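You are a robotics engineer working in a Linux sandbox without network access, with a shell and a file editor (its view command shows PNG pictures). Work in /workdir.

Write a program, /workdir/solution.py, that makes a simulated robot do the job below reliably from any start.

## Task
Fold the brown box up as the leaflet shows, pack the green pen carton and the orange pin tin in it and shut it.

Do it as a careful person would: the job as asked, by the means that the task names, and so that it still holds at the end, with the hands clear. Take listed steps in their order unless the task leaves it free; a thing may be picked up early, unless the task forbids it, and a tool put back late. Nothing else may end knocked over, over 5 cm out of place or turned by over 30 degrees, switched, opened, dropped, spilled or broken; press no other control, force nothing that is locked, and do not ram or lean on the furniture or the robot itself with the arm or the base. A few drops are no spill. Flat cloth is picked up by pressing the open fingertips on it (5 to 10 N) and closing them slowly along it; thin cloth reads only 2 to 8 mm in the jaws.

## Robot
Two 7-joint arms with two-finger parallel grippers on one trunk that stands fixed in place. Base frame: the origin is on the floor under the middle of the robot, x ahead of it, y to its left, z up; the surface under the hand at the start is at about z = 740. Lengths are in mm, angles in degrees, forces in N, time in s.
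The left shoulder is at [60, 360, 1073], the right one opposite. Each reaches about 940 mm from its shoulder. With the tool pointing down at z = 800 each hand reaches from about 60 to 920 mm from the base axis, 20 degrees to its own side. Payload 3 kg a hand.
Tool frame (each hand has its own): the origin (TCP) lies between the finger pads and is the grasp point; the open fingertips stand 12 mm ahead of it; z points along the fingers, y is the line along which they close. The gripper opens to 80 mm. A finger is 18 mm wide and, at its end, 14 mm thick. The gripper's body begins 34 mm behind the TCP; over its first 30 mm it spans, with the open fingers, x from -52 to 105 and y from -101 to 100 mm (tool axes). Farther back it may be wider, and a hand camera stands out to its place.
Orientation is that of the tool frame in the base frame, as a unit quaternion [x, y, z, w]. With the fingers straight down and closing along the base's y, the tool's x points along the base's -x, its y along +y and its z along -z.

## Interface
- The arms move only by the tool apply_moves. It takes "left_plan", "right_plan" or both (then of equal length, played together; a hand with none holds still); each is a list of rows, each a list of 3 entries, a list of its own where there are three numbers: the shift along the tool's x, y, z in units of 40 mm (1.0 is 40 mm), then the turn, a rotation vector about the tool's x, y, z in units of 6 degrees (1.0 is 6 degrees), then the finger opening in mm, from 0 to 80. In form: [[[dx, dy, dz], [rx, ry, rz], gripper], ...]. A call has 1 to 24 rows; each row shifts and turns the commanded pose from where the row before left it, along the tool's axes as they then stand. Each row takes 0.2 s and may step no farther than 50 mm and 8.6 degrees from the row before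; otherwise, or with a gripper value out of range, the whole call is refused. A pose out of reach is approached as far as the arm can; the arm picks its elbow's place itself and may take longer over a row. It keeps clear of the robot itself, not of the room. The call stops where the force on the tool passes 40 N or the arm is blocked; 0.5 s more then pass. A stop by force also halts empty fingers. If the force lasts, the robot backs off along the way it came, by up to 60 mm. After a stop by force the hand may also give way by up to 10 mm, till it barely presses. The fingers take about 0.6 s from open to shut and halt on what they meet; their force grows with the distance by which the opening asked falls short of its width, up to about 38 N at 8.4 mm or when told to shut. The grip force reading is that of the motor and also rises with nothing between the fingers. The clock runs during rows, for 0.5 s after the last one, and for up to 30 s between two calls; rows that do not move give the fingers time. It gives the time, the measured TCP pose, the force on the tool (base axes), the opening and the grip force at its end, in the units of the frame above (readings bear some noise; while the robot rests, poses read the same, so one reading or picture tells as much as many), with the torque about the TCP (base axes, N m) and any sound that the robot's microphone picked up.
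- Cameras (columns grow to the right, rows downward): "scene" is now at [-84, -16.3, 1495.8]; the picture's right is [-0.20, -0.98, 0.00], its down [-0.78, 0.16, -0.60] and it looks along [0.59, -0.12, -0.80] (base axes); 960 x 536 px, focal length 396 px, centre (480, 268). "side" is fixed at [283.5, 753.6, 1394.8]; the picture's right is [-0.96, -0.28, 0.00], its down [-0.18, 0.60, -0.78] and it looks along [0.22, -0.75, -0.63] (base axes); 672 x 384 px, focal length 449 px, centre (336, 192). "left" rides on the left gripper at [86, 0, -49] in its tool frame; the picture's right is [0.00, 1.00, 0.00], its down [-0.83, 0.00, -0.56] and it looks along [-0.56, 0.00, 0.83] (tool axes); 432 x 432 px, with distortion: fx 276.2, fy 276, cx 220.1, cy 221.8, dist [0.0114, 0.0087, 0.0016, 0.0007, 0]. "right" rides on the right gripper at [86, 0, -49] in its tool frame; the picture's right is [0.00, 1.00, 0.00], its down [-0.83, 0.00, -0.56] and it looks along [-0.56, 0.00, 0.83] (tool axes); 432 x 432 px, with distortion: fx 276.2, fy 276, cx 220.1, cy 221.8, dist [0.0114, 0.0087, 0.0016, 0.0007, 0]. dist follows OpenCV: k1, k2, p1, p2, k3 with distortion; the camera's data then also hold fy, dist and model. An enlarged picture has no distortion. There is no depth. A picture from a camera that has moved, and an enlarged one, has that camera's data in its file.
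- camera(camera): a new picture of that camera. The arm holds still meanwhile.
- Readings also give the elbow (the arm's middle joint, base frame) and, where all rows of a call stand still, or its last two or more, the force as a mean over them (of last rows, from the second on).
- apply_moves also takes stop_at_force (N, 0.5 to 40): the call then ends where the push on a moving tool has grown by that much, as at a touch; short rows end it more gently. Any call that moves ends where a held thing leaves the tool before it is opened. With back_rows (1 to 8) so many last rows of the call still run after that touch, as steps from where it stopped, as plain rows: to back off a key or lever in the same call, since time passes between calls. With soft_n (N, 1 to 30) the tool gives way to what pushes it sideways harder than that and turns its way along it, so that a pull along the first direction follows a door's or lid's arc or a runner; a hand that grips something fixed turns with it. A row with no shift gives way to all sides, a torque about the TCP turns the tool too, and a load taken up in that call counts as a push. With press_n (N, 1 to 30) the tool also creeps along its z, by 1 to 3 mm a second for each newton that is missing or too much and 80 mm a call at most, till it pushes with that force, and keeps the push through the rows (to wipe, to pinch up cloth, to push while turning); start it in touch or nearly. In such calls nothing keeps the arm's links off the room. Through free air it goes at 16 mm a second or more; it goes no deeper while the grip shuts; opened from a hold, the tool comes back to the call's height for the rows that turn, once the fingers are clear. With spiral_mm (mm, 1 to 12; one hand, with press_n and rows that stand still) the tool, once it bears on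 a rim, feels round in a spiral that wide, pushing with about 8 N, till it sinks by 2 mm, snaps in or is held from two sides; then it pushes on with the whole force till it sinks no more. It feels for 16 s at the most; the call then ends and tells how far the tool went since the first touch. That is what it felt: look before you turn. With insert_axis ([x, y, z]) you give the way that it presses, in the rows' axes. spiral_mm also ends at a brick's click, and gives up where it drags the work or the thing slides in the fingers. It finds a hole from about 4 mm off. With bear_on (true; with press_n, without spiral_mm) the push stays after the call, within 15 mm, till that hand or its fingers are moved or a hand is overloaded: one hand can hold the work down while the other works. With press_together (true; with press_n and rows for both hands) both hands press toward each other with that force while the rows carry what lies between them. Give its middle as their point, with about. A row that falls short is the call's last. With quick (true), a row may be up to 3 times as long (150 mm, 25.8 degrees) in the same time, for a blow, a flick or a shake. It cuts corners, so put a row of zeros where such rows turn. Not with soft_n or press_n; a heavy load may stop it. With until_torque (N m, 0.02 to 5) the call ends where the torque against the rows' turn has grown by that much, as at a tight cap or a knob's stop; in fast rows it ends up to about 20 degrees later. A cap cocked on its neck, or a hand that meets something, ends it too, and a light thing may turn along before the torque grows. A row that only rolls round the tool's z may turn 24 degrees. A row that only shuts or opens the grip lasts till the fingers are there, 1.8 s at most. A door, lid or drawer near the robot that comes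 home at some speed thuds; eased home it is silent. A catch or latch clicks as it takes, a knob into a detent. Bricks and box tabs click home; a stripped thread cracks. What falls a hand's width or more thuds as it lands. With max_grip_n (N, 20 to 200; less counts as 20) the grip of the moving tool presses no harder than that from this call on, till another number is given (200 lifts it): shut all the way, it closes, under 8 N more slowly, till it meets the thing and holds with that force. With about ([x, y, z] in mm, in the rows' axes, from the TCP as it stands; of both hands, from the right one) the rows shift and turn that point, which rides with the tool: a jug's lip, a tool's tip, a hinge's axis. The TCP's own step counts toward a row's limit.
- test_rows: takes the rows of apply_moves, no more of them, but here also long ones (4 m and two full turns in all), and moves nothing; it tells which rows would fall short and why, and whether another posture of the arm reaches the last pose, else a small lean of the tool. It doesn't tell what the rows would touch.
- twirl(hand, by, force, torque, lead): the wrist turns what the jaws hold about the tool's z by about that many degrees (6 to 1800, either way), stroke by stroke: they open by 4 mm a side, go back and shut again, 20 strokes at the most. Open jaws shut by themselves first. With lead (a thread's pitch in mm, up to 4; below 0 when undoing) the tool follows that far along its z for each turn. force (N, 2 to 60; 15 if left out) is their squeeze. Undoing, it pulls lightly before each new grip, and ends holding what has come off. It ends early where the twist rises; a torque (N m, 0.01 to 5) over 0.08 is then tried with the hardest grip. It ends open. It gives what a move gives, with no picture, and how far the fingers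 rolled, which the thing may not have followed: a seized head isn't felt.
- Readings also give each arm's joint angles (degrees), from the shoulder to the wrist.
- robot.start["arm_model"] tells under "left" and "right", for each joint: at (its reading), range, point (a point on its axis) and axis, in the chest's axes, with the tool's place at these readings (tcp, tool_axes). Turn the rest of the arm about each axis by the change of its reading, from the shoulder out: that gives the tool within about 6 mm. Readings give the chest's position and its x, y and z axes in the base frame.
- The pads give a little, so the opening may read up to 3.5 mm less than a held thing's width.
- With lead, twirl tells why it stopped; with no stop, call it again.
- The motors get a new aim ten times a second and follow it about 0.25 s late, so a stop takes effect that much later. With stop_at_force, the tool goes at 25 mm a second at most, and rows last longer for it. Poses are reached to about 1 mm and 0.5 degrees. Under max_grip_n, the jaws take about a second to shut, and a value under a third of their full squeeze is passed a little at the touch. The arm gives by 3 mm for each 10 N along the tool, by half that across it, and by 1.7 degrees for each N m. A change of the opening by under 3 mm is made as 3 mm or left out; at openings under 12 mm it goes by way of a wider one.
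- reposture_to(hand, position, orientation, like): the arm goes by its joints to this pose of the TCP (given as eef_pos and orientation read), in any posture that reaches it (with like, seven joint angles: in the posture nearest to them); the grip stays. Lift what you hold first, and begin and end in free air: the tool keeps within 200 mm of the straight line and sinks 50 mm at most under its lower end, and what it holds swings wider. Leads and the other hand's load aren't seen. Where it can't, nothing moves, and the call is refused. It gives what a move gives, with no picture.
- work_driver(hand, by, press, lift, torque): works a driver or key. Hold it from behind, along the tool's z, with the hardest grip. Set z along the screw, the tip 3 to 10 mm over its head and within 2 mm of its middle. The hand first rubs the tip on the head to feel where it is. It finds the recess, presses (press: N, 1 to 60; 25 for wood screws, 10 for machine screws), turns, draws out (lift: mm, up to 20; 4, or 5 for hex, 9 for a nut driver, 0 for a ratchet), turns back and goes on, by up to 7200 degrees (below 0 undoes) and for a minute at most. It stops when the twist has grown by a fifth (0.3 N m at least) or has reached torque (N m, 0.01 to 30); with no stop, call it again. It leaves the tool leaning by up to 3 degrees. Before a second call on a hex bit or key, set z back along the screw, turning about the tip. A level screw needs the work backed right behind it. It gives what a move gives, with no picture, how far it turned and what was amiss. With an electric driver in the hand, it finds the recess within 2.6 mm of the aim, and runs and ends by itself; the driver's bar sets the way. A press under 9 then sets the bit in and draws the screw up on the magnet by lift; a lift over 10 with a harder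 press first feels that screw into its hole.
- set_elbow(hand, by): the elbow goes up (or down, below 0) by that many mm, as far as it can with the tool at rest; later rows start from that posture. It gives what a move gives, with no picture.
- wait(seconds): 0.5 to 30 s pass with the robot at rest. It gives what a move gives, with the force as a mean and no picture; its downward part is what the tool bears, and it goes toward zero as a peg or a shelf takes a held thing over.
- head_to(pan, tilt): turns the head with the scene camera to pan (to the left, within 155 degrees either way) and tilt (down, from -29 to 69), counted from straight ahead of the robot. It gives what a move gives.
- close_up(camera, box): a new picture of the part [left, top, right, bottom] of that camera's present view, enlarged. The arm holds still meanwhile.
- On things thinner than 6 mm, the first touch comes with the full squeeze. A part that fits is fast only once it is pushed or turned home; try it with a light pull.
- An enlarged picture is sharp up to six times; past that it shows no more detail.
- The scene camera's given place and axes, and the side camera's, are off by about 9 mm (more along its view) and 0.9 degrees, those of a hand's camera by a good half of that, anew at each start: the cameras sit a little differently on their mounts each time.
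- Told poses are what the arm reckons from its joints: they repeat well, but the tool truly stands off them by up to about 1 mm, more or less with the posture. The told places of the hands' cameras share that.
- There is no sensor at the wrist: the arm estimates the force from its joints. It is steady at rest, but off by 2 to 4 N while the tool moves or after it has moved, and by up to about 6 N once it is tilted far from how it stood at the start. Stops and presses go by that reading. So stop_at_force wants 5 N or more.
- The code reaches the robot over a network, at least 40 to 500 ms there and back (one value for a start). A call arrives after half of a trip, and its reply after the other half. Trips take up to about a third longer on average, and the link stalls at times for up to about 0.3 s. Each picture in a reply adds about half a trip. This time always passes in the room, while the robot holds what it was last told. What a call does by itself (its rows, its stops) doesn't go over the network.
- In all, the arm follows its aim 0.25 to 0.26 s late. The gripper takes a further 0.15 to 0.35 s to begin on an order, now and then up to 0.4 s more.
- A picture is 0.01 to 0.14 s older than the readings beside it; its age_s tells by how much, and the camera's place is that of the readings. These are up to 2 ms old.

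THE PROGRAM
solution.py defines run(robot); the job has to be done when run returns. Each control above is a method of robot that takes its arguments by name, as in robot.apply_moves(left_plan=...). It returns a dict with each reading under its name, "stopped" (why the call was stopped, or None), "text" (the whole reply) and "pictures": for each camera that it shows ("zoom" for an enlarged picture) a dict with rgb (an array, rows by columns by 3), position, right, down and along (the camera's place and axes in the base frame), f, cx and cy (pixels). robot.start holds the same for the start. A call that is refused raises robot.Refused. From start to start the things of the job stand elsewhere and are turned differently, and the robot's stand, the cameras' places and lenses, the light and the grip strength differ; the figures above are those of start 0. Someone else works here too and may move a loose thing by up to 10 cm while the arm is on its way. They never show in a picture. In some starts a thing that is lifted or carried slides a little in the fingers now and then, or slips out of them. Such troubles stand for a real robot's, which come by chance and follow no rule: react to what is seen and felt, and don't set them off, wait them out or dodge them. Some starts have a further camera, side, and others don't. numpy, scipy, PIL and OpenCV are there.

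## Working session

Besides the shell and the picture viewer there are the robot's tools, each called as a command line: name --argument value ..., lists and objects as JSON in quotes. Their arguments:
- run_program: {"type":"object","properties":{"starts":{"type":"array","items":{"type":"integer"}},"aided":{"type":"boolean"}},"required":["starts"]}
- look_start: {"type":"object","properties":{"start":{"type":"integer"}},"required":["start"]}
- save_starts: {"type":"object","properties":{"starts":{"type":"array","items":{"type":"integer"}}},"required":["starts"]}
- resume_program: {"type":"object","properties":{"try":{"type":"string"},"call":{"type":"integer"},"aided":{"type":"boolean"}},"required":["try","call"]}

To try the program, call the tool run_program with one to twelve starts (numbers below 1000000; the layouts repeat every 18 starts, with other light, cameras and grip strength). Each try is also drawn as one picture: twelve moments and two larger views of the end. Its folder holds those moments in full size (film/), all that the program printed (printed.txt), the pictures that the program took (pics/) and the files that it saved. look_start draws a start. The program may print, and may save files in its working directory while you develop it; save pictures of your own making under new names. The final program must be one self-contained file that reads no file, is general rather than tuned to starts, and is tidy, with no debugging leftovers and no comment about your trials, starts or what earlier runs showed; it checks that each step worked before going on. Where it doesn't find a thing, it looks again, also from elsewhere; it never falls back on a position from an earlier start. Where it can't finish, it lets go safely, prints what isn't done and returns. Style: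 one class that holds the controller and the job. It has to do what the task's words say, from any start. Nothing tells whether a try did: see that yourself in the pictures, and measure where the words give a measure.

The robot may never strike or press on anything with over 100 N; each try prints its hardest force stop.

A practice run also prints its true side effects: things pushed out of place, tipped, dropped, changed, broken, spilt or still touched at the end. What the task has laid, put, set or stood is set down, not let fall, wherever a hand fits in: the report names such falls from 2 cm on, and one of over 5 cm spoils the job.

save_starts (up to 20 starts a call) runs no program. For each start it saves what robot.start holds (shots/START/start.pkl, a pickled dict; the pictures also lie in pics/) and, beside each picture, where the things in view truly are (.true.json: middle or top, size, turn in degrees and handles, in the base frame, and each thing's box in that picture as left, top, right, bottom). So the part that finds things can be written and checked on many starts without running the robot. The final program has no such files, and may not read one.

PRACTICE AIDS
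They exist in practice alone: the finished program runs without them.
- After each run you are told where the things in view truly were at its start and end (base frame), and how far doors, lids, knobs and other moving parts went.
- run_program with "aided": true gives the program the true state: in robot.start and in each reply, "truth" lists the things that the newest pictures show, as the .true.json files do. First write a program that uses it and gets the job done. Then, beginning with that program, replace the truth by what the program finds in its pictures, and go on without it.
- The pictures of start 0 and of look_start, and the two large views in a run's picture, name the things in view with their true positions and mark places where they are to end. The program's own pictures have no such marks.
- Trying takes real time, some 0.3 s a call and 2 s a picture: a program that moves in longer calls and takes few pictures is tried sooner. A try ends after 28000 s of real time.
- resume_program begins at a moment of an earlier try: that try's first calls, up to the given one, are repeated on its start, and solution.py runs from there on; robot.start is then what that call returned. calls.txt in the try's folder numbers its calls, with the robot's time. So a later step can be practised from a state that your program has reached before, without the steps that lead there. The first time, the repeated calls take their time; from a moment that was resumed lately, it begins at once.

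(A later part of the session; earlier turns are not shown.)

```bash
cd /workdir; cat src/b_move.py
```

```text
class BoxJob:
    """The controller and the job.

    A move that is stopped raises InterruptedError, upon which the step is tried afresh from what is
    then seen. RuntimeError ends the job.
    """

    def __init__(self, robot):
        self.robot = robot
        self.now = robot.start
        self.aim = {hand: self.tcp(hand) for hand in HANDS}
        self.opening = dict.fromkeys(HANDS, 80.0)
        self.working = set()
        self.carrying = False
        self.clicks = 0
        self.mount = {camera: np.zeros(6) for camera in ("scene", *HANDS)}
        self.place = np.zeros(3)
        self.angle = {name: 0.0 for name in PANELS if name != "floor"}
        self.goods = {}
        self.clear = self.support = self.station = None
        self.dead_ends = []
        self.curl = (56, 64)

    # ------------------------------------------------------------ moving

    def call(self, control, **arguments):
        reply = getattr(self.robot, control)(**arguments)
        self.now = {**self.now, **reply}
        self.clicks += reply["text"].count("click")
        return reply

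    def wait(self, seconds):
        self.call("wait", seconds=seconds)

    def tcp(self, hand):
        return pose(self.now[f"{hand}_eef_pos"], Rotation.from_quat(self.now[f"{hand}_orientation"]).as_matrix())

    def at(self, position, turn, place=None):
        """The TCP's pose that has the fingertips at a position in the box's frame, or in that of a place."""
        return frame(self.place if place is None else place) @ pose(position - TIP * turn[:, 2], turn)

    def tip(self, hand, measured=False):
        """Where in the box's frame the fingertips are told to be, or are, and how the hand is turned."""
        tool = np.linalg.inv(frame(self.place)) @ (self.tcp(hand) if measured else self.aim[hand])
        return tool[:3, 3] + TIP * tool[:3, 2], tool[:3, :3]

    def send(self, marks, feel):
        """Plays one row for each of these poses. Returns how many were done, and why no more."""
        for first in range(0, len(next(iter(marks.values()))), 24):
            arguments = {"stop_at_force": feel} if feel else {}
            for hand, poses in marks.items():
                poses = [self.aim[hand], *poses[first:first + 24]]
                arguments[f"{hand}_plan"] = [row(a, b, self.opening[hand]) for a, b in zip(poses, poses[1:])]
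                self.aim[hand] = poses[-1]
            reply = self.call("apply_moves", **arguments)
            if reply["stopped"]:
                self.aim = {hand: self.tcp(hand) for hand in HANDS}
                return first + int(re.search(r"row (\d+)|$", reply["stopped"])[1] or 1) - 1, reply["stopped"]
            for hand in marks:
                if f"{hand} hand out of reach" in reply["text"] and apart(self.aim[hand], self.tcp(hand))[0] > 8:
                    goal, self.aim[hand] = self.aim[hand], self.tcp(hand)
                    if goal[2, 3] < TABLE + 120:
                        self.dead_ends.append((self.station, self.place))
                        return first, f"the {hand} hand falls short"
        return 0, None

    def play(self, paths, step=30.0, turn=7.0, hold=0, feel=None):
        """Moves hands through their poses together; with feel (N), tells whether a touch ended it.

        Card that slides between the fingers is reported as a thing let go, and the move then goes on.
        """
        for _ in range(8):
            aims, marks = dict(self.aim), {hand: [self.aim[hand]] for hand in paths}
            for goals in zip(*paths.values()):
                legs = [(marks[hand][-1], goal) for hand, goal in zip(paths, goals)]
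                count = int(np.ceil(max(1, np.max([np.divide(apart(*leg), (step, turn)) for leg in legs]) - 1e-6)))
                for hand, leg in zip(paths, legs):
                    marks[hand] += [between(*leg, (i + 1) / count) for i in range(count)]
            marks = {hand: poses[1:] + poses[-1:] * hold for hand, poses in marks.items()}
            done, stopped = self.send(marks, feel)
            if not stopped or (feel and "force" in stopped):
                return bool(stopped)
            if self.carrying or "held thing" not in stopped:
                break
            count = len(next(iter(marks.values())))
            paths, hold = {hand: marks.get(hand, [aims[hand]] * count)[done:] for hand in HANDS}, 0
        raise InterruptedError(stopped)

    def move(self, hand, *poses, opening=None, **how):
        if opening is not None:
            self.opening[hand] = opening
        return self.play({hand: poses or [self.aim[hand]]}, **how)

    def grip(self, hand, opening):
        opens = opening > self.opening[hand]
        self.move(hand, opening=opening, hold=4)
        if opens:
            self.aim[hand] = self.tcp(hand)

    def rise(self, hand, height=90.0):
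        position, turn = self.tip(hand)
        if position[2] < height - 1:
            self.move(hand, self.at([*position[:2], height], turn), step=25)
        if apart(self.aim[hand], self.tcp(hand))[0] > 2.5:
            self.aim[hand] = self.tcp(hand)

    def hop(self, hand, position, turn, opening=None, over=85.0, place=None):
        """Up, across and down to a position. A hand that comes from its parking place sets its elbow out."""
        if hand not in self.working:
            above = self.at([*position[:2], max(position[2], 200)], turn, place)
            self.move(hand, above, step=45, turn=8.5)
            self.set_elbow(hand, above)
            self.working.add(hand)
        self.rise(hand, over)
        self.move(hand, self.at([*position[:2], max(position[2], over)], turn, place), self.at(position, turn, place),
                  opening=opening, step=40, turn=8.5)

    def set_elbow(self, hand, goal):
        """Takes the posture with the elbow outward, which leaves the other arm the most room."""
        x, y = goal[:2, 3] - SHOULDER[hand]
        bearing = -OUTWARD[hand] * np.degrees(np.arctan2(y, x))
        yaw = -OUTWARD[hand] * np.degrees(np.arctan2(-goal[1, 0], -goal[0, 0]))
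        joints = np.array([np.interp(np.hypot(x, y), ELBOW_OUT_AT, ends) for ends in ELBOW_OUT.T])
        joints[[0, 6]] += bearing, bearing - yaw
        with suppress(self.robot.Refused):
            self.call("reposture_to", hand=hand, position=goal[:3, 3].tolist(), like=joints.tolist(),
                      orientation=Rotation.from_matrix(goal[:3, :3]).as_quat().tolist())
        self.aim[hand] = self.tcp(hand)

    def park(self, *hands):
        hands = [hand for hand in hands if apart(self.aim[hand], PARKED[hand])[0] > 20]
        for hand in hands:
            self.rise(hand, 200)
            self.working.discard(hand)
        if hands:
            self.play({hand: [PARKED[hand]] for hand in hands}, step=45, turn=8.5)

    def withdraw(self):
        """Lets go, and draws both hands back along their fingers and away."""
        for hand in sorted(self.working, reverse=True):
            with suppress(InterruptedError):
                self.grip(hand, min(80, max(self.opening[hand], self.now[f"{hand}_opening"] + 16)))
            with suppress(InterruptedError):
                self.move(hand, self.aim[hand] @ pose([0, 0, -60]), step=12)
        for hand in HANDS:
            with suppress(InterruptedError):
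                self.park(hand)

    def touch(self, hand, height):
        """Lowers the fingertips onto what is expected at this height, and tells where they meet it."""
        position, turn = self.tip(hand)
        depths = (4, 2.8, 1.7, 0.7, -0.3, -1.3, -2.3)
        self.move(hand, *(self.at([*position[:2], height + depth], turn) for depth in depths), step=8)
        level = self.tip(hand, measured=True)[0][2]
        if level > height + 5:
            raise InterruptedError("the fingers can't get down")
        return level

    def hold(self, hand, position, turn, opening=80, depth=6.5, over=85.0):
        """Holds the card down with the fingertips, by aiming this far below the touch."""
        self.hop(hand, position + 10 * EZ, turn, opening, over)
        self.move(hand, self.at([*position[:2], self.touch(hand, position[2]) - depth], turn), step=1.2)
```

```bash
cd /workdir; cat src/e_fold.py
```

```text
    # ------------------------------------------------------------ folding

    def insist(self, what, step, tries=5):
        """Repeats a step until it reports that it worked."""
        for _ in range(tries):
            try:
                if step():
                    return
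            except InterruptedError:
                self.withdraw()
        raise RuntimeError(f"{what} failed")

    def take_hold(self, hand, position, turn, opening=80, *names):
        """Puts one hand down on the card, then measures the box with the other."""
        place, other = self.place, OTHER[hand]
        if other in self.working:
            self.hop(other, np.array([0, 290 if other == "left" else -160, 200]), ACROSS[other])
        self.hold(hand, np.array(position, float), turn, opening)
        self.look(other, *names)
        if hand not in self.working or shifted(self.place, place) > 10:
            raise InterruptedError("the box has moved")

    def push_edge(self, hand, edge, out, turn, want):
        """Pushes the closed fingers against a flat card's edge till they lag by about so much.

        Returns where they are told to be, and the lag.
        """
        aim, lag = edge + out * THICK, 0.0
        self.hop(hand, aim + out * 5 + 8 * EZ, turn, 0, over=80)
        level = self.touch(hand, 0.3) - 0.1
        if level < -1.5:  # beyond the table's edge: the card gives the height
            self.move(hand, *(self.at(aim + out * shift + 9 * EZ, turn) for shift in (5, -10)), step=8)
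            level = max(self.touch(hand, CARD) - 2.1, -1.0)
            self.move(hand, *(self.at(aim + out * shift + 7 * EZ, turn) for shift in (-10, 5)), step=8)
        aim[2] = level
        self.move(hand, self.at(aim + out * 5, turn), step=2)
        for _ in range(3):
            aim = aim - out * min(8, 1.5 * (want - lag))
            self.move(hand, self.at(aim, turn), step=2)
            lag = (self.tip(hand, measured=True)[0] - aim) @ out
            if lag > 0.8 * want:
                break
        return aim, lag

    def lift(self, hand, name, turn, shift):
        """Raises a flat panel by friction on its edge, far enough for a fingertip to get under it."""
        part = PANELS[name]
        turn = rot(part.axis, -2) @ turn
        aim, lag = self.push_edge(hand, part.hinge + shift * EY + part.out * part.length, part.out, turn, 5.3)
        radius = part.out * (part.length - lag)
        pivot = aim - THICK * part.out - radius
        path = [(pivot + rot(part.axis, angle) @ radius + rot(part.axis, angle / 4) @ part.out * THICK,
                 rot(part.axis, angle / 4) @ turn) for angle in (1.5, 3, 5, *range(8, 49, 4))]
        self.move(hand, *(self.at(*point) for point in path), hold=5)
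        position, leaning = path[-1]
        self.move(hand, self.at(position + rot(part.axis, 48) @ part.out * (lag + 5), leaning),
                  self.at([*(aim + part.out * 13)[:2], position[2] + 5], turn), step=8)

    def fold(self, hand, name, top, shift, opening):
        """Bends a raised panel over to an angle and holds it there till the crease has set."""
        part, turn = PANELS[name], ACROSS[hand]
        hinge = part.hinge + shift * EY + CARD / 2 * EZ
        lead = part.out * (THICK if part.out[0] else WIDE / 2)
        under = np.clip(part.length * ray(self.angle[name] + 3)[2] - 3, 4, 10)

        def arc(angles, grip):
            for angle in angles:
                along, normal = rot(part.axis, angle) @ part.out, rot(part.axis, angle) @ EZ
                edge = hinge + along * (part.length - grip * (angle < 60)) - CARD / 2 * normal
                x, y, z = edge + lead - (under * EZ if angle < 60 else 12 * (EZ if angle < 90 else along))
                yield self.at(np.array([x, y, max(z, 3)]), turn)

        self.hop(hand, hinge + CARD / 2 * EZ + part.out * (part.length + 6) + lead, turn, opening)
        self.move(hand, *arc([*range(6, top, 7), top], 3), step=8)
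        self.wait(5)
        self.move(hand, *arc(range(top, int(top * 0.43), -12), 0), step=14)

    def stand_up(self, hand, name, enough, top, turn, shifts=(0, 0), opening=0):
        """Lifts and folds a panel until it stays up by enough; the shifts say where along y the fingers go."""
        for _ in range(2):
            if self.angle[name] < 25:
                self.lift(hand, name, turn, shifts[0])
                self.look(hand, name)
            if 8 < self.angle[name] <= enough:
                self.fold(hand, name, top, shifts[1], opening)
                self.look(hand, name)
        return self.angle[name] > enough

    def fold_side(self):
        """Folds one more side up: the first where the blank lies, by the hand that has the most room there."""
        flat = [side for side in SIDES if side not in self.standing_sides()]
        if not flat:
            return True
        side, hand = max(product(flat, HANDS if len(flat) > 1 else ["right"]),
                         key=lambda choice: min(self.margin(choice, self.place), 30) + 12 * (choice[1] == "right"))
        self.make_room((side, hand), *((other, "right") for other in flat if other != side), "front")
        name, m = f"{side} side", OUTWARD[hand]
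        self.take_hold(OTHER[hand], (-(78 if len(flat) > 1 else 60) * SIDES[side], -95 * m, CARD), ALONG, 80, name)
        return self.stand_up(hand, name, 78, 152, ACROSS[hand], (0, 55 * m))

    def fold_ear(self, hand, side, end):
        """Hooks an ear inward with one finger, then pinches it to its side wall till the crease has set."""
        name, k, m, turn = f"{side} {end} ear", SIDES[side], ENDS[end], ACROSS[hand]

        def at(x, y, opening=70, height=27, turn=turn):
            """The outer finger's pad, x inward from the ear's hinge and y toward the box's middle."""
            return self.at(np.array([k * (HALF_X - x - opening / 2), m * (78.3 - y), height]), turn)

        if self.angle[name] < 45:
            leaning = rot(EY, 3 * k) @ turn
            self.hop(hand, np.array([k * (HALF_X - 9), m * 120.3, 17]), leaning, 70)
            self.move(hand, *(at(x, y, 70, 17, leaning) for x, y in ((0, -42), (18, -42), (34, -34), (42, -20), (42, -10))),
                      step=10)
            self.move(hand, at(20, -40), at(0, -74), step=14)
        else:
            self.hop(hand, np.array([k * (HALF_X - 35), m * 152.3, 27]), turn, 70)
        self.move(hand, at(-42, -74), at(-42, -30), at(-38, 0), at(-36, 12), step=14)
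        self.move(hand, at(-12, 20, 36), opening=36, step=4)
        pinch = 19 if end == "front" else 14
        self.move(hand, at(-2, 24, pinch), opening=pinch, step=4)
        self.wait(4)
        self.move(hand, at(-3, 24, 40), opening=40, step=7)
        self.move(hand, at(-4, 24), opening=70, step=8)
        self.move(hand, at(-12, 24), at(-12, 24, height=85), step=25)
        self.look(hand, name)

    def fold_ears(self, end):
        names = [f"{side} {end} ear" for side in SIDES]
        if end == "front":
            self.make_room("front")
            self.take_hold("left", (0, 148, CARD), ALONG, 80, *names)
        else:
            self.make_room("back ears")
            self.take_hold("right", WALL_TOP, ACROSS["right"], 80, *names)
        for side, name in zip(SIDES, names):
            if self.angle[name] < 72:
                self.fold_ear("right" if end == "front" else "left", side, end)
        return all(self.angle[name] >= 72 for name in names)

    def front_stand(self, y, z, tilt, opening, leading=False):
        """The right hand in the plane of the front wall's roll: its outer finger's pad, or its inner finger's back."""
        turn = rot(EX, tilt)
        shift = -(opening / 2 + THICK) if leading else opening / 2
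        return self.at(np.array([0, y, z]) + shift * turn @ EY, turn @ ALONG)

    def on_inner_wall(self, wall, curl, radius, opening):
        """The right hand's leading fingertip on the inner wall, with the front wall raised and its top curled so far."""
        slope, tilt = wall + curl, 24
        _, y, z = (np.array([0, -HALF_Y, CARD / 2]) + WALL * ray(180 - wall) + 6.8 * ray(180 - wall - curl / 3)
                   + radius * ray(180 - slope) + CARD / 2 * ray(270 - slope))
        return self.front_stand(y, z + THICK * max(0, ray(slope + tilt - 180)[2]), tilt, opening, leading=True)

    def lift_front_wall(self):
        """Raises the front wall's three panels by friction on the far edge, which sets the first crease."""
        length = -PANELS["inner wall"].solid[:, 1].min() - HALF_Y
        aim, lag = self.push_edge("right", -(HALF_Y + length) * EY, -EY, rot(EX, -2) @ ALONG, 3.4)
        pivot = aim[1] + THICK + length - lag

        def at(radius, angle, tilt):
            _, y, z = radius * ray(180 - angle)
            return self.front_stand(pivot + y, aim[2] + z, tilt, 0, leading=True)

        radius = length - lag
        self.move("right", *(at(radius, angle, 0.35 * angle - 2) for angle in (1, 2, 3, 5, *range(8, 45, 4))))
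        self.wait(2)
        self.move("right", at(radius, 36, 11), at(radius + 10, 28, 11), self.front_stand(-215, 25, 5, 0, True), step=12)

    def curl_front_wall(self):
        """Bends the inner wall up with a low, flat push, which sets its own crease, then raises the front wall."""
        self.hop("right", np.array([0, -222, 12]), ALONG, 0, over=25)
        self.move("right", *(self.front_stand(y, z, tilt, 0, leading=True) for y, z, tilt in (
            (-203, 6, 6), (-194, 7, 6), (-192, 13, 8), (-191, 21, 10), (-187, 29, 13), (-180, 33, 15), (-170, 34, 17),
            (-150, 33, 23), (-138, 29, 24), (-132, 23, 24))), step=5)
        self.wait(3)
        self.move("right", *(self.on_inner_wall(wall, curl, 18, 0)
                             for wall, curl in ((8, 103), (20, 90), (35, 80), (50, 76), (65, 74), (80, 72))), step=5)
        self.wait(2)
        self.move("right", *(self.on_inner_wall(wall, 60, 20, 0) for wall in (60, 40, 25)), step=10)

    def roll_front_wall(self):
        """Pushes the curled wall upright, then its inner wall down behind the ears, between the two fingers."""
        curl = np.clip(self.angle["wall top"] + self.angle["inner wall"], *self.curl) + 10
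        self.hop("right", np.array([0, -185, 40]), rot(EX, 24) @ ALONG, 44)
        self.move("right", *(self.on_inner_wall(*point, 44)
                             for point in ((25, curl - 6, 20), (45, curl - 4, 20), (65, curl, 24))), step=6)
        for goal in [*(self.on_inner_wall(*point, 44) for point in (
                (75, curl, 29), (80, curl, 32), (83, curl, 48), (84, max(85, curl), 48), (85, max(100, curl), 48))),
                self.front_stand(-88, 33, 20, 44)]:
            self.move("right", goal, step=4, turn=2.5)
            if apart(goal, self.tcp("right"))[0] > 5.5:
                raise InterruptedError("the inner wall has caught on the ears")
        self.curl = (75, 100)
        for y, z, tilt, opening in ((-87, 29, 10, 41), (-84, 26, 0, 35)):
            self.move("right", self.front_stand(y, z, tilt, opening), opening=opening, step=3, turn=2.5, hold=1)

    def press(self, *poses, **how):
        """A move of the right hand that may end at the force limit; the left hand then holds down anew."""
        hold = self.aim["left"]
        try:
            self.move("right", *poses, **how)
        except InterruptedError:
            self.move("left", hold, step=2)

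    def seat_front_wall(self):
        """Pinches the doubled wall, presses it down with the palm and rocks it till both tabs click home."""
        def at(y, z):
            return self.at(np.array([0, y, z]), ALONG)

        for y, z, opening in ((-70.5, 25, 29), (-74, 25, 22), (-76, 22, 14), (-78, 20, 0)):
            self.move("right", at(y, z), opening=opening, step=2, hold=2)
        for _ in range(5):
            if self.now["right_opening"] < 12.5:
                break
            self.press(at(-77, 18), opening=self.now["right_opening"] + 6, step=2, hold=2)
            self.press(at(-80, 21), opening=0, step=1, hold=2)
        for depth in (7, 6, 5):
            self.press(at(-78, 15), at(-78, depth), opening=0, step=1.5, hold=1)
            self.press(at(-78, 14), opening=6, step=3, hold=2)
            self.aim["right"] = self.tcp("right")
            self.press(*(at(y, depth) for y in (-78, -82, -74, -82, -74, -78)), step=1.5)
            if self.clicks >= 2:
                break
        self.press(at(-78, 14), step=3)
        self.grip("right", 40)
        self.press(at(-70, 14), at(-70, 3), step=1, hold=8)

    def fold_front_wall(self):
        name = "front wall"
        self.make_room("front")
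        self.take_hold("left", (0, 148, CARD), ALONG, 80, name)
        if self.angle[name] < 22:
            self.lift_front_wall()
            self.curl_front_wall()
            self.look("right", name)
        if self.angle[name] < 22:
            return False
        if self.angle[name] < 80:
            self.roll_front_wall()
        else:
            self.hop("right", np.array([0, -70, 26]), ALONG, 40)
        self.seat_front_wall()
        self.look("right", name)
        if self.clicks < 2 or self.angle[name] < 80:
            return False
        self.angle.update({part: 90.0 for part in PANELS if part.endswith((name, "top", "inner wall", "side", "front ear"))})
        return True

    def hold_lid(self, name):
        self.make_room(name)
        self.take_hold("right", *LID_HOLD, name)

    def fold_flap(self):
        """The flap stays short of square, as its spring against the front wall is what keeps the lid shut."""
        self.hold_lid("lid flap")
        return self.stand_up("left", "lid flap", 50, 112, ALONG, opening=50)

    def fold_wing(self, side):
        name = f"{side} lid wing"
        self.hold_lid(name)
        return self.stand_up("left", name, 86, 165, ACROSS["left"], (0, 8))

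    def behind_lid(self, angle, opening):
        """The left hand, leaning back, with the back of its leading finger on the lid's outer face."""
        turn = rot(EX, -30) @ ALONG
        if angle <= 60:
            point = 209 * ray(angle) + 15 * turn[:, 2]
        else:
            wall = min(angle, 100) - np.clip((angle - 60) / 2, 0, 10)
            inset = 15 + (max(0, angle - 100) * 0.9 if opening else 0)
            point = WALL * ray(wall) + (LID + 0.8 - inset) * ray(angle) + CARD / 2 * ray(angle - 90)
        return self.at(point + [0, HALF_Y, CARD / 2] + turn[:, 1] * (opening / 2 + THICK), turn)

    def get_behind_lid(self, angle, opening):
        goal = np.linalg.inv(frame(self.place)) @ self.behind_lid(angle, opening)
        position, turn = goal[:3, 3] + TIP * goal[:3, 2], goal[:3, :3]
        self.hop("left", position + 60 * EY, turn, opening, over=200)
        self.move("left", self.at(position, turn), step=20)

    def fold_back_wall(self):
        """Lifts the lid by its flap, then pushes it upright from behind, while the other hand holds the tray."""
        def on_flap(angle, off=0):
            tilt = angle * 45 / 70 - 10
            return self.at((WALL + LID + min(angle / 4, 3)) * ray(angle) + (14 + off) * ray(90 + tilt)
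                           + [0, HALF_Y, CARD / 2], rot(EX, tilt) @ ALONG)

        self.make_room("lid")
        self.park("left")
        self.look("right", "back wall")
        self.pinch("right", *FRONT_GRIP)
        self.look("left", "back wall")
        if self.angle["back wall"] < 15:
            self.hop("left", np.array([0, 289.7, 90]), ALONG, 56)
            self.move("left", on_flap(0, 50), on_flap(0), step=12)
            self.grip("left", 0)
            self.move("left", *(on_flap(angle) for angle in range(0, 71, 5)), step=18)
            self.wait(3)
            self.move("left", *(on_flap(angle) for angle in range(70, 34, -5)), step=18)
            self.grip("left", 56)
            self.move("left", on_flap(35, 60))
        self.get_behind_lid(20, 0)
        self.move("left", *(self.behind_lid(angle, 0) for angle in range(25, 111, 5)), step=20)
        self.wait(3)
        self.move("left", *(self.behind_lid(angle, 0) for angle in range(105, 19, -5)), step=20)
        self.move("left", frame(self.place) @ pose(50 * EY) @ np.linalg.inv(frame(self.place)) @ self.aim["left"])
        self.park("left")
        self.grip("right", 40)
        self.look("right", "back wall")
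        return self.angle["back wall"] > 15

    def astride_lid(self, angle, gap=1):
        """The open left hand with one finger behind the back wall and the other pressing the lid to an angle."""
        turn, slope = rot(EX, -30) @ ALONG, np.radians(180 - angle)
        y = HALF_Y + CARD / 2 + gap - 80 * turn[1, 1]
        z = max(WALL + CARD / 2 + CARD / 2 / np.cos(slope) + (HALF_Y - y + back * turn[1, 1]) * np.tan(slope)
                + back * turn[2, 1] for back in (0, THICK))
        return self.at(np.array([0, y, z]) + 40 * turn[:, 1], turn)

    def on_flap(self, lid, flap, lean, radius=29, off=0):
        """The right hand's fingertips against the flap's outer face."""
        turn = rot(EX, lean) @ ACROSS["right"]
        return self.at([0, HALF_Y - off, WALL + CARD / 2] + LID * ray(lid) + radius * ray(lid + flap)
                       + CARD / 2 * ray(lid + flap - 90) + WIDE / 2 * turn[:, 0], turn)

    def shut(self):
        """Brings the lid over, tucks its flap in behind the front wall and presses the lid home."""
        self.make_room("lid")
        self.look("right", "back wall", "lid")
        turn = rot(EX, 45) @ ACROSS["right"]
        self.hold("right", WALL_TOP - WIDE / 2 * turn[:, 0], turn, 60, depth=5, over=100)
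        first = int(max(20, self.angle["back wall"] + self.angle["lid"] - 8))
        self.get_behind_lid(first, 80)
        self.move("left", *(self.behind_lid(angle, 80) for angle in range(first, 101, 5)), step=18)
        self.move("left", *(self.behind_lid(angle, 80) for angle in range(max(first, 103), 143, 3)),
                  self.astride_lid(143), step=10)
        position, turn = self.tip("right")
        self.move("right", self.at(position + 7 * EZ, turn), self.at(position + [0, -50, 10], turn), step=10)
        self.move("left", *(self.astride_lid(angle) for angle in (146, 150, 155, 159)), step=4)
        self.move("right", self.on_flap(159, 45, 40, off=45), self.on_flap(159, 45, 40, off=15), step=15)
        self.move("right", *(self.on_flap(159, flap, max(25, 53.5 - 0.3 * flap)) for flap in range(45, 109, 9)), step=4)
        self.play({"left": [self.astride_lid(angle) for angle in range(160, 168)],
                   "right": [self.on_flap(160 + i, 108, 25, 29 - i / 2) for i in range(8)]}, step=3)
        position, turn = self.tip("right")
        self.move("right", self.at(position + [0, -12, 2], turn), self.at(position + [0, -60, 20], turn), step=8)
        self.move("left", *(self.astride_lid(angle) for angle in range(168, 183, 2)), step=3)
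        self.wait(3)
        self.move("left", self.astride_lid(180, 3), self.astride_lid(170, 6), self.astride_lid(150, 20), step=5)
        self.park("left")
        self.angle.update({"back wall": 89.0, "lid": 91.0, "lid flap": 86.0})
        self.look("right", "lid", "back wall")
        return self.angle["back wall"] > 80 and self.angle["back wall"] + self.angle["lid"] > 172

    # ------------------------------------------------------------ the job

    def steps(self):
        steps = [("finding the blank", self.find_blank), ("surveying the table", self.survey)]
        steps += [("folding one side up", self.fold_side), ("folding the other side up", self.fold_side)]
        steps += [("folding the front ears in", lambda: self.fold_ears("front")),
                  ("rolling the front wall over them", self.fold_front_wall),
                  ("folding the back ears in", lambda: self.fold_ears("back")),
                  ("folding the lid's flap", self.fold_flap)]
        steps += [(f"folding the lid's {side} wing", lambda side=side: self.fold_wing(side)) for side in SIDES]
        steps += [("folding the back wall up", self.fold_back_wall)]
        steps += [(f"packing the {name}", lambda name=name: self.pack(name)) for name in GOODS]
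        return steps + [("shutting the lid", self.shut)]

    def run(self):
        steps = self.steps()
        try:
            while steps:
                self.insist(*steps[0])
                steps.pop(0)
            self.park(*HANDS)
            print("The box is folded, packed and shut.")
        except (RuntimeError, InterruptedError, self.robot.Refused) as trouble:
            self.withdraw()
            print(f"Stopped: {trouble}. Not done: {'; '.join(what for what, _ in steps)}.")


def run(robot):
    BoxJob(robot).run()
```

```bash
cd /workdir; cat src/c_see.py
```

```text
    # ------------------------------------------------------------ seeing

    def picture(self, camera):
        return develop(camera, self.call("camera", camera=camera)["pictures"][camera])

    def camera_pose(self, view):
        mount = self.mount[view.camera]
        return view.pose @ pose(mount[:3], rot(mount[3:], 1))

    def project(self, view, points):
        camera = self.camera_pose(view)
        rays = (points - camera[:3, 3]) @ camera[:3, :3] @ view.lens.T
        return rays[..., :2] / np.maximum(rays[..., 2:], 20)

    def from_above(self, view, image):
        """An image as it falls on the map of the table."""
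        pixels = self.project(view, np.dstack([MAP_POINTS, empty_map() + TABLE])).astype(np.float32)
        return cv2.remap(image.astype(np.float32), pixels[..., 0], pixels[..., 1], cv2.INTER_LINEAR)

    def silhouette(self, view):
        canvas = np.zeros(view.card.shape, np.uint8)
        for name, transform in panel_frames(self.place, self.angle).items():
            paint(canvas, self.project(view, carried(transform, PANELS[name].solid)))
        return canvas

    def rims(self, view, names):
        """Points on these panels' rims: their panel, their place on it, their pixel and its outward normal."""
        frames, found = panel_frames(self.place, self.angle), []
        for name in names:
            points, along, outward = PANELS[name].rim.transpose(1, 0, 2)
            middle, ahead, beyond, above = (self.project(view, carried(frames[name], points + shift))
                                            for shift in (0, along, outward, EZ))
            normals = (ahead - middle)[:, ::-1] * (1, -1)
            normals *= (np.sign(((beyond - middle) * normals).sum(1)) / (np.hypot(*normals.T) + 1e-9))[:, None]
            points = points + np.sign(((above - middle) * normals).sum(1))[:, None] * CARD / 2 * EZ
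            pixels = self.project(view, carried(frames[name], points))
            shown = np.all((pixels > 5) & (pixels < np.array(view.card.shape[::-1]) - 6), 1)
            found.append([part[shown] for part in (np.full(len(points), list(PANELS).index(name)),
                                                   points, pixels, normals)])
        return [np.concatenate(parts) for parts in zip(*found)]

    def contour(self, view):
        """Those rim points that lie on the box's silhouette."""
        rims, covered = self.rims(view, PANELS), self.silhouette(view)
        outer = sum(sample(covered, rims[2] + out * rims[3]) for out in (2.5, 5)) < 0.5
        return [part[outer] for part in rims]

    def likeness(self, view, names=()):
        """How well the model covers the brown in a picture, and these panels' rims lie on edges."""
        score = float((self.silhouette(view) * view.vote).sum())
        if names:
            _, _, pixels, normals = self.rims(view, names)
            contrast = abs(sample(view.light, pixels + 3 * normals) - sample(view.light, pixels - 3 * normals))
            score += 60 * np.minimum(contrast, 0.4).sum()
        return score

    def scan(self, view, names):
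        """Tries every angle of each of these panels and keeps the best."""
        def score(angles):
            self.angle.update(angles)
            return self.likeness(view, list(angles))

        for name in names:
            options = [{name: angle} for angle in np.arange(-9 if "ear" in name else 0, 136, 3.0)]
            if name == "front wall":
                options = [{name: wall, "wall top": 0.25 * curl, "inner wall": 0.75 * curl}
                           for wall, curl in product(np.arange(0, 91, 3.0), range(0, 181, 6))]
            self.angle.update(max(options, key=score))

    def placed(self, owners, points):
        """Points, each given on its own panel, in the base frame."""
        frames = panel_frames(self.place, self.angle)
        frames = np.array([frames[name] for name in PANELS])[owners]
        return np.einsum("nij,nj->ni", frames[:, :3, :3], points) + frames[:, :3, 3]

    def align(self, view, names=(), width=4):
        """Takes the nearby place that has the most of the outline on edges, leaving out what hangs on these panels."""
        owners, points, _, normals = self.contour(view)
        steady = np.array([not hangs_on(name, names) for name in PANELS])[owners]
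        points = carried(np.linalg.inv(frame(self.place)), self.placed(owners, points)[steady])
        places = self.place + NEARBY
        pixels = self.project(view, np.insert(spread(places, points), 2, points[:, 2] + TABLE, axis=2))
        inside, outside = (sample(view.vote, pixels + out * normals[steady]) for out in (-width, width))
        self.place = places[np.argmax((inside - outside).sum(1) - 0.15 * shifted(places, self.place))]

    def fit(self, views, cameras=()):
        """Fits the box's place, its bent creases and these cameras' mounts to the card's edges."""
        bent = [name for name, angle in self.angle.items() if angle or self.angle.get(PANELS[name].parent, 0) > 45]
        values = np.concatenate([self.place, [self.angle[name] for name in bent], *map(self.mount.get, cameras)])
        expected = np.append(values[:3 + len(bent)], np.zeros(6 * len(cameras)))
        trust = 1 / np.array([200, 200, 60] + [4] * len(bent) + [6, 6, 15, 0.6, 0.6, 0.6] * len(cameras)) ** 2

        def adopt(values):
            self.place = values[:3]
            self.angle.update(zip(bent, values[3:]))
            self.mount.update(zip(cameras, values[3 + len(bent):].reshape(-1, 6)))

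        def errors(values):
            adopt(values)
            return np.concatenate([((self.project(view, self.placed(owners, points)) - pixels) * normals).sum(1)
                                   for view, owners, points, pixels, normals in edges])

        for reach in (30, 20, 12, 8, 5, 4) if cameras else (14, 9, 6, 4, 4):
            edges = []
            for view in views:
                owners, points, pixels, normals = self.contour(view)
                offsets, found = card_edges(view, pixels, normals, reach)
                edges.append((view, owners[found], points[found], (pixels + offsets[:, None] * normals)[found],
                              normals[found]))
            error, change = errors(values), np.zeros(len(values))
            slopes = np.array([(errors(values + 0.02 * unit) - error) / 0.02 for unit in np.eye(len(values))])
            for _ in range(8):
                weighted = slopes / (4 + 4 * (5 * (error + change @ slopes) / reach) ** 2) ** (1 if cameras else 1.5)
                change = -np.linalg.solve(weighted @ slopes.T + np.diag(trust),
                                          weighted @ error + trust * (values - expected))
            values = values + change
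            adopt(values)

    def agrees(self, view, tolerance=0.2):
        """Whether card lies just inside the model's silhouette and none just outside, where that can be seen."""
        _, _, pixels, normals = self.contour(view)
        inside, outside = (sample(view.vote, pixels + out * normals) for out in (-3, 3))
        right, wrong = ((inside > 0.5) & (outside < 0)).sum(), ((inside < -0.7) | (outside > 0.7)).sum()
        return right > 25 and wrong < tolerance * right

    def match(self, view, names=()):
        """Brings the model into line with a picture, after these panels were worked on."""
        expected = self.place
        self.align(view, names)
        for _ in range(2):
            self.scan(view, names)
            self.fit([view])
        return self.agrees(view, 0.4 if shifted(self.place, expected) < 8 else 0.2)

    def search(self, view):
        """Looks for the box, as it is now folded, all over the table."""
        votes, best = self.from_above(view, view.vote), (0, None)
        middle = np.array([450.0, 100.0])
        left, top = cells(middle).astype(int)
        for yaw in range(-180, 180, 5):
            self.place = np.array([*middle, yaw])
            shape = self.from_above(view, self.silhouette(view))
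            kernel = np.pad(2 * shape - cv2.dilate(shape, np.ones((13, 13))), 125)[top:top + 251, left:left + 251]
            scores = cv2.filter2D(votes, -1, kernel, borderType=cv2.BORDER_CONSTANT)
            if scores.max() > best[0]:
                best = scores.max(), np.array([*MAP_POINTS.reshape(-1, 2)[scores.argmax()], yaw])
        if best[1] is not None:
            self.place = best[1]
            self.match(view)
        return best[1] is not None

    def overview(self, pan=5):
        """A picture of the whole table, with the arms out of the way."""
        self.park(*HANDS)
        self.call("head_to", pan=pan, tilt=53)
        return self.picture("scene")

    def view_from(self, hand, position, turn, opening=80, place=None):
        self.hop(hand, np.array(position, float), turn, opening, over=position[2], place=place)
        return self.picture(hand)

    def look(self, hand, *names):
        """Measures the box with a hand's camera; if it isn't as expected, looks for it from afar first."""
        stand = (0, -115, 200) if hand == "right" else (0, 290 if self.angle["left back ear"] > 45 else 200, 200)
        for pan in (5, -15, 25, None):
            place, angles = self.place, dict(self.angle)
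            if self.match(self.view_from(hand, stand, ACROSS[hand], 0), names):
                return
            self.place, self.angle = place, angles
            if pan is not None:
                view = self.overview(pan)
                if not self.match(view, names) and not self.search(view):
                    self.place, self.angle = place, angles
        raise RuntimeError("the box can't be made out")

    def calibrate(self, hand, overview):
        """Learns from the flat blank's outline how a hand's camera and the head's sit on their mounts."""
        side = OUTWARD[hand]
        views = [self.view_from(hand, (x, 68 + side * y, height), rot(EZ, -side * yaw) @ ALONG)
                 for x, y, height, yaw in ((0, 185, 260, 90), (30, 95, 160, 90), (-50, 60, 200, 0))]
        self.park(hand)
        self.align(views[0], width=10)
        self.fit([overview, *views], ["scene", hand])
        return all(map(self.agrees, [overview, *views]))

    def find_blank(self):
        for pan in (5, -15, 25):
            self.mount = {camera: np.zeros(6) for camera in self.mount}
            view = self.overview(pan)
            if self.search(view) and all(self.calibrate(hand, view) for hand in HANDS):
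                return True
        return False

    def spot(self, view, name):
        """The place of one of the goods in a picture, or None, and whether its whole outline fits there."""
        camera, solid = self.camera_pose(view), GOODS[name].solid
        mask = cv2.morphologyEx(view.masks[name].astype(np.uint8), cv2.MORPH_CLOSE, np.ones((5, 5)))
        fan = np.array([(rot(EZ, angle) @ EX)[:2] for angle in range(0, 360, 10)]).T

        def errors(place, pixels):
            excess = (self.project(view, carried(frame(place, 1), solid)) @ fan).max(0) - (pixels @ fan).max(0)
            return excess - np.clip(excess.mean(), -1, 2.5)

        best = (np.inf, None)
        for blob in sorted(cv2.findContours(mask, cv2.RETR_EXTERNAL, cv2.CHAIN_APPROX_NONE)[0], key=len)[-8:]:
            pixels = blob[:, 0].astype(float)
            rays = np.c_[pixels, np.ones(len(pixels))] @ np.linalg.inv(view.lens).T @ camera[:3, :3].T
            depths = (TABLE + 12 - camera[2, 3]) / np.minimum(rays[:, 2], -0.05)
            middle, size, yaw = cv2.minAreaRect((camera[:3, 3] + depths[:, None] * rays)[:, :2].astype(np.float32))
            if min(size) < 15 or max(size) > 190 or sample(self.support, cells([middle]))[0] < -30:
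                continue
            scale = depths.mean() / view.lens[0, 0]
            result = least_squares(errors, [*middle, yaw + 90 * (size[0] < size[1])], args=(pixels,),
                                   loss="soft_l1", max_nfev=30)
            misfit = np.sqrt(np.mean(result.fun ** 2)) * scale / (1.5 + scale)
            if misfit < best[0]:
                best = misfit, result.x
        return best[1], best[0] < 1

    def survey(self):
        """Maps the table top and what stands on it, and finds the goods."""
        view = self.overview()
        table = (self.from_above(view, view.table) > 0.5).astype(np.uint8)
        own, card = (self.from_above(view, image) > 0.3 for image in (self.silhouette(view), view.card))
        _, labels, stats, _ = cv2.connectedComponentsWithStats(cv2.morphologyEx(table, cv2.MORPH_OPEN, np.ones((5, 5))))
        large = [label for label in range(1, len(stats)) if stats[label, cv2.CC_STAT_AREA] > 1500]
        if not large:
            return False
        top = paint(empty_map(), np.argwhere(np.isin(labels, large))[:, ::-1])
        self.support = -distance_to(top)
        for name in GOODS:
            place, _ = self.spot(view, name)
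            if place is not None:
                self.goods[name] = place
                shape = paint(np.zeros(view.card.shape, np.uint8),
                              self.project(view, carried(frame(place), GOODS[name].solid)))
                own |= self.from_above(view, shape) > 0.5
        others = (self.support > 9) & (table == 0) & (distance_to(own) > np.where(card, 40, 12))
        self.clear = distance_to(cv2.morphologyEx(others.astype(np.uint8), cv2.MORPH_OPEN, np.ones((3, 3))))
        return True
```

```bash
cd /workdir; cat src/d_room.py; cat dev/log.py; cat lg.sh; cat dev/conf.py
```

```text
    # ------------------------------------------------------------ making room

    def clearance(self, places, points):
        """How far points of a thing stay from what stands on the table; the leaflet leans back by half its height."""
        return sample(self.clear, cells(spread(places, points) - 0.5 * points[:, 2:] * (1, 0))).min(-1)

    def margin(self, name, places):
        """The least of clearance, support and reach that a step has with the box at these places."""
        room = STATIONS[name]
        margins = [self.clearance(places, room.points), least(self.support, places, room.support)]
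        wrists = [(hand, spread(places, [wrist])[..., 0, :]) for hand, wrist in room.wrists]
        margins += [reach_margin(hand, wrist) for hand, wrist in wrists]
        margins += [arm_margin(hand, wrist, point) for (hand, wrist), (other, point) in product(wrists, wrists)
                    if other != hand]
        margins += [shifted(places, place) - 50 for step, place in self.dead_ends if step == name]
        return np.min(margins, 0)

    def standing_sides(self):
        return [side for side in SIDES if self.angle[f"{side} side"] > 78]

    def route(self, names):
        """A place for the box for these steps and all later ones, with as few shifts as leave enough room."""
        names = [*names, *ORDER[ORDER.index(names[-1]) + 1:]]
        margins = [self.margin(name, PLACES) for name in names]
        place, route = self.place, {}
        for i, name in enumerate(names):
            for end in range(len(names), i, -1):
                shared = np.min(margins[i:end], 0)
                if shared[abs(PLACES[:, 2]) < 15].max() > 22:
                    break
            movable = i > 0 or self.standing_sides()
            if movable and self.margin(name, place) < min(15, shared.max() - 6):
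                effort = 0.03 * shifted(PLACES, place) + 0.4 * abs(PLACES[:, 2])
                place = PLACES[np.argmax(np.minimum(shared, 30) - effort)]
            route[name] = place
        return route

    def swept(self, route):
        """The distance map of the area that the card and the fingertips cover along a route."""
        area, previous = empty_map(), self.place
        for name, place in route.items():
            room = STATIONS[name]
            paint(area, cells(spread(place, room.points[room.points[:, 2] < 25])))
            paint(area, cells(spread([previous, place], room.outline).reshape(-1, 2)))
            previous = place
        return distance_to(area)

    def make_room(self, *names):
        """Puts goods that are in the way aside, and shifts the box to where the first of these steps can be done."""
        self.station = None
        for _ in range(3):
            route = self.route(names)
            for item in GOODS:
                if item in self.goods and least(self.swept(route), self.goods[item], GOODS[item].outline) < 5:
                    self.insist(f"putting the {item} aside", lambda: self.put_aside(item, route))
            if np.array_equal(route[names[0]], self.place):
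                break
            self.drag(route[names[0]])
        if self.margin(names[0], self.place) < -25:
            raise RuntimeError("there is no room to work")
        self.station = names[0]

    def pinch(self, hand, position, turn, thickness):
        self.hop(hand, position, turn, 40)
        self.grip(hand, 0)
        if not thickness - 2.5 < self.now[f"{hand}_opening"] < thickness + 5:
            raise InterruptedError("the wall isn't in the fingers")

    def drag(self, goal):
        """Slides the box by its front wall or, while that still lies flat, by a side wall."""
        grips = [("right", *FRONT_GRIP)] if self.clicks >= 2 else [
            (hand, np.array([SIDES[side] * HALF_X, 0, 30]), ACROSS[hand], CARD)
            for side, hand in product(self.standing_sides(), HANDS)]
        hand, position, turn, thickness = max(
            grips, key=lambda grip: reach_margin(grip[0], spread([self.place, goal], [grip[1]])).min())
        self.park(OTHER[hand])
        self.look(hand)
        self.pinch(hand, position, turn, thickness)
        self.move(hand, self.at(position + EZ, turn), self.at(position + EZ, turn, goal), self.at(position, turn, goal),
                  step=10, turn=2, hold=2)
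        self.place = goal
        self.grip(hand, 40)
        self.look(hand)

    # ------------------------------------------------------------ the goods

    def locate(self, name):
        """Measures one of the goods from right above it; if it isn't there, looks round for it."""
        elsewhere = [(0, -60, 260), (0, -260, 260), (180, -260, 260), (-120, -260, 260)]
        self.park("left")
        for stand in [None] * 4 + elsewhere + [None] * 3:
            if name in self.goods:
                x, y, _ = self.goods.pop(name)
                view = self.view_from("right", (0, 0, 120), ALONG, place=(x, y, 0))
                place, whole = self.spot(view, name)
                if place is not None:
                    self.goods[name] = place
                    if whole and np.hypot(place[0] - x, place[1] - y) < 30:
                        return place
            else:
                view = self.overview() if stand is None else self.view_from("right", stand, ALONG)
                place, _ = self.spot(view, name)
                if place is not None:
                    self.goods[name] = place
        raise RuntimeError(f"the {name} can't be found")

    def grasp_margin(self, name, places, box):
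        """How clear a hand on one of the goods stays of other things, of the other one and of the box's walls."""
        hull = hand_hull(GRASP_HEIGHT * EZ, ALONG, GOODS[name].width + 16)
        walls = paint(empty_map(), cells(spread(box, band(HALF_X + 3, -HALF_Y - 3, HALF_Y))))
        margins = [self.clearance(places, hull * (1, 1, 0.3)), reach_margin("right", places[:, :2])]
        if self.standing_sides() or box is not self.place:
            margins.append(least(distance_to(walls), places, hull[:8]))
        for other in self.goods.keys() - {name}:
            taken = distance_to(paint(empty_map(), cells(spread(self.goods[other], GOODS[other].outline))))
            margins.append(least(taken, places, np.vstack([GOODS[name].outline, hull[:4, :2]])) - 5)
        return np.min(margins, 0)

    def pick(self, name):
        """Takes one of the goods, just located, with the right hand."""
        x, y, yaw = self.goods[name]
        yaws = [(yaw + 45) % 180 - 45] if name == CARTON else range(-30, 121, 15)
        places = np.array([(x, y, yaw) for yaw in yaws], float)
        place = places[np.argmax(np.minimum(self.grasp_margin(name, places, self.place), 20)
                                 - 0.02 * abs(places[:, 2] - 45))]
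        inside = self.in_box(name, 0) and self.angle["front wall"] > 45
        self.hop("right", 32 * EZ, ALONG, GOODS[name].width + (10 if inside else 16), place=place)
        if self.move("right", self.at((13 if inside else GRASP_HEIGHT + 1) * EZ, ALONG, place), step=4, feel=12):
            raise InterruptedError("the fingers met something")
        self.grip("right", GOODS[name].width - 8)
        self.check_grip(name)

    def check_grip(self, name):
        if abs(self.now["right_opening"] - GOODS[name].width + 1.5) > 4:
            raise InterruptedError(f"the {name} isn't in the fingers")

    def put(self, name, place, height, over):
        """Carries what the right hand holds to a place and sets it down there."""
        self.carrying = True
        try:
            self.hop("right", (height + 14) * EZ, ALONG, over=over, place=place)
            self.check_grip(name)
        finally:
            self.carrying = False
            self.goods[name] = np.append(self.tcp("right")[:2, 3], 0)
        self.move("right", self.at(height * EZ, ALONG, place), step=3, feel=10)
        self.goods[name] = np.array(place, float)
        self.grip("right", GOODS[name].width + 10)
        self.rise("right")

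    def put_aside(self, name, route):
        area, outline = self.swept(route), GOODS[name].outline
        if least(area, self.locate(name), outline) >= 5:
            return True
        places = np.array(list(product(range(240, 800, 12), range(-420, int(route["lid"][1]) + 70, 12),
                                       range(-30, 121, 15))), float)
        room = np.min([least(area, places, outline) - 10, least(self.support, places, outline) - 10,
                       self.grasp_margin(name, places, route["lid"])], 0)
        effort = np.linalg.norm(places[:, :2] - self.goods[name][:2], axis=1)
        place = places[np.argmax(np.minimum(room, 20) - 0.02 * effort)]
        if np.linalg.norm(place[:2] - self.goods[name][:2]) > 15:
            self.pick(name)
            self.put(name, place, GRASP_HEIGHT + 0.5, over=80 if self.standing_sides() else 36)
        return np.linalg.norm(place[:2] - self.locate(name)[:2]) < 20

    def in_box(self, name, margin):
        """Whether one of the goods lies within the walls, by this margin."""
        outline = np.c_[spread(self.goods[name], GOODS[name].outline), np.zeros(len(GOODS[name].outline))]
        x, y, _ = carried(np.linalg.inv(frame(self.place)), outline).T
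        return abs(x).max() < 92 - margin and -76 + margin < y.min() and y.max() < 80 - margin

    def pack(self, name):
        """Lays one of the goods in the box: the carton toward the front, the tin behind it."""
        y, yaw = (-17, 0) if name == CARTON else (36, 90)
        self.look("right")
        self.locate(name)
        if not self.in_box(name, 5):
            self.pick(name)
            self.put(name, [*spread(self.place, [(0, y)])[0], self.place[2] + yaw], 13, over=80)
            self.locate(name)
        if self.in_box(name, 5):
            del self.goods[name]
        return name not in self.goods



import pickle, time, traceback, os
np.set_printoptions(precision=1, suppress=True, linewidth=220)
RESUME = None
LAST = None
exec(open('/workdir/dev/conf.py').read())
def truth_pose(tr):
    b=tr['brown box']; pts=[((0,0),b['centre'][:2])]
    for n,p in {'back wall':(0,81.5),'front wall':(0,-81.5),'left side':(-91.5,0),'right side':(91.5,0),'lid':(0,136.6),'lid flap':(0,289.7)}.items():
        if n in tr and tr[n]['pivot'][2]<743 and abs(tr.get('back wall',{'now':0})['now'] if 'lid' in n else 0)<2: pts.append((p,tr[n]['pivot'][:2]))
    if len(pts)<3: return np.r_[b['centre'][:2],b['yaw']]
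    A=np.array([p for p,_ in pts],float);B=np.array([p for _,p in pts],float);a=A-A.mean(0);c=B-B.mean(0)
    t=np.arctan2((a[:,0]*c[:,1]-a[:,1]*c[:,0]).sum(),(a*c).sum());R=rot(EZ,np.degrees(t))[:2,:2]
    return np.r_[B.mean(0)-R@A.mean(0),np.degrees(t)]
def short(n): return ''.join(w[0] for w in (n.split() if isinstance(n,str) else [n[0],'side',n[1]])).upper()
class Logged(BoxJob):
    def __init__(s,robot):
        super().__init__(robot); s.n=0; s.T={}; s.fresh={}; s.depth=0; s.f=open('log.txt','w',buffering=1); s.views=[]; s.first=0; s.npic=0
        if RESUME:
            d=pickle.load(open(RESUME,'rb')); s.__dict__.update(d)
    def log(s,*a): print('%4d %6.1f'%(s.n,s.now.get('t',0)),'  '*s.depth+' '.join(map(str,a)),file=s.f)
    def call(s,control,**k):
        s.n+=1
        try: r=super().call(control,**k)
        except s.robot.Refused as e:
            s.n-=1; s.log('REFUSED',control,str(e)[:200]); raise
        if r.get('truth'):
            s.fresh={t['name'].replace('brown box ',''):t for t in r['truth']}; s.T.update(s.fresh)
        x=[l for l in r['text'].split('\n') if l and not l.startswith(('t:','left_','right_','chest','head ','left joints','right joints','stopped in row','stops so far'))]
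        if control!='camera' and x: s.log('!',' | '.join(x)[:260])
        if r.get('stopped'): s.log('STOP',r['stopped'][:80],[np.round(r[h+'_contact_force']).tolist() for h in HANDS])
        if control=='reposture_to': s.log('posture',k['hand'],np.round(r[k['hand']+'_joint angles']))
        if control=='camera': s.views.append((s.n,k['camera'],r['pictures'][k['camera']],s.fresh,s.place.copy(),dict(s.angle)))
        return r
    def play(s,paths,**k):
        r=super().play(paths,**k)
        if s.fresh and 'brown box' in s.fresh:
            cur={n:t['now'] for n,t in s.fresh.items() if n in s.angle}; last=s.__dict__.setdefault('lastang',{})
            ch={n:a for n,a in cur.items() if abs(a-last.get(n,0))>2.5}; last.update(ch); b=s.fresh['brown box']; bp=np.r_[b['centre'][:2],b['yaw'],b['tilt']]
            moved=np.abs(bp-s.__dict__.get('lastpos',bp*0)).max()>1.5
            if moved: s.lastpos=bp
            if ch or moved: s.log('~',' '.join('%s=%.0f'%(short(n),a) for n,a in sorted(ch.items())),bp if moved else '')
        for h in paths:
            d,a=apart(s.aim[h],s.tcp(h)); F=np.array(s.now[h+'_contact_force'])
            if d>3.5 or a>2.5 or np.linalg.norm(F)>8 or VERBOSE:
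                s.log('.',h[0],'cmd',s.tip(h)[0],'off',s.tip(h,True)[0]-s.tip(h)[0],'a%.1f'%a,'F',np.round(rot(EZ,-s.place[2])@F),'o',s.now[h+'_opening'],*(['j',np.round(s.now[h+'_joint angles'])] if d>3.5 and np.linalg.norm(F)<6 else []))
        return r
    def state(s):
        o='est %s '%s.place+' '.join('%s=%.0f'%(short(n),a) for n,a in s.angle.items() if abs(a)>.5)
        if 'brown box' in s.fresh:
            o+=' | err %s '%(s.place-truth_pose(s.fresh))+' '.join('%s=%.0f'%(short(n),t['now']) for n,t in s.fresh.items() if n in s.angle and (abs(t['now']-s.angle[n])>3))
        return o
    def match(s,view,names=()):
        r=super().match(view,names); s.log('match',view.camera,r,s.state()); return r
    def spot(s,view,name):
        p,w=super().spot(view,name); t=s.fresh.get(name)
        s.log('spot',view.camera,name[-3:],p,w,*(['true',t['centre'],t['yaw']] if t else [])); return p,w
    def route(s,first):
        r=super().route(first); last=None; o=[]
        for n,p in r.items():
            if p is not last: o.append(str(np.round(p)))
            o.append('%s%.0f'%(short(n),s.margin(n,p))); last=p
        s.log('route',*o); return r
    def steps(s):
        out=[]
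        for i,(w,f) in enumerate(super().steps()):
            def g(i=i,w=w,f=f):
                d={k:v for k,v in s.__dict__.items() if k not in('robot','now','f','views')}; d['first']=i; d['depth']=0
                if not os.path.exists(f'state{i}.pkl'): pickle.dump(d,open(f'state{i}.pkl','wb'))
                s.log(f'==== {i} {w}'); r=f(); s.log('=>',r,s.state()); return r
            out.append((w,g))
        return out[s.first:LAST]
def wrap(name):
    old=getattr(BoxJob,name)
    def new(s,*a,**k):
        s.log('>',name,*[x for x in a if isinstance(x,(str,int,float)) or (isinstance(x,(np.ndarray,list,tuple)) and np.ndim(x)==1)]); s.depth+=1
        try: r=old(s,*a,**k)
        except InterruptedError as e: s.log('interrupted:',str(e)[:70]); raise
        finally: s.depth-=1
        if r is not None and name in('push_edge','touch','lift_front_wall'): s.log('  =',r)
        return r
    setattr(Logged,name,new)
for _n in 'withdraw hold push_edge lift fold fold_ear drag pick put put_aside lift_front_wall curl_front_wall roll_front_wall seat_front_wall pinch search'.split(): wrap(_n)
def run(robot):
    j=Logged(robot)
    try: j.run()
    except Exception: print(traceback.format_exc()[-1500:])
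    j.log('mount',j.mount)
    if SAVE: pickle.dump(j.views,open('views.pkl','wb'))
    print('calls',j.n,'t',j.now.get('t'))
#!/bin/sh
# lg.sh run from-pattern lines : compact log
awk -v p="$2" '$0~p{q=1} q' runs/$1/log.txt | grep -v "route\|posture\|\. l cmd.*o 79" | sed -E 's/ (LS|RS|LFE|RFE|LBE|RBE)=(8[3-9]|9[0-4])//g; s/^ *([0-9]+) +[0-9.]+/\1/; s/  +/ /g; s/the force on the tool passed its limit/LIMIT/; s/stopped in //' | cut -c1-${4:-135} | head -$3
VERBOSE=0; SAVE=1
```

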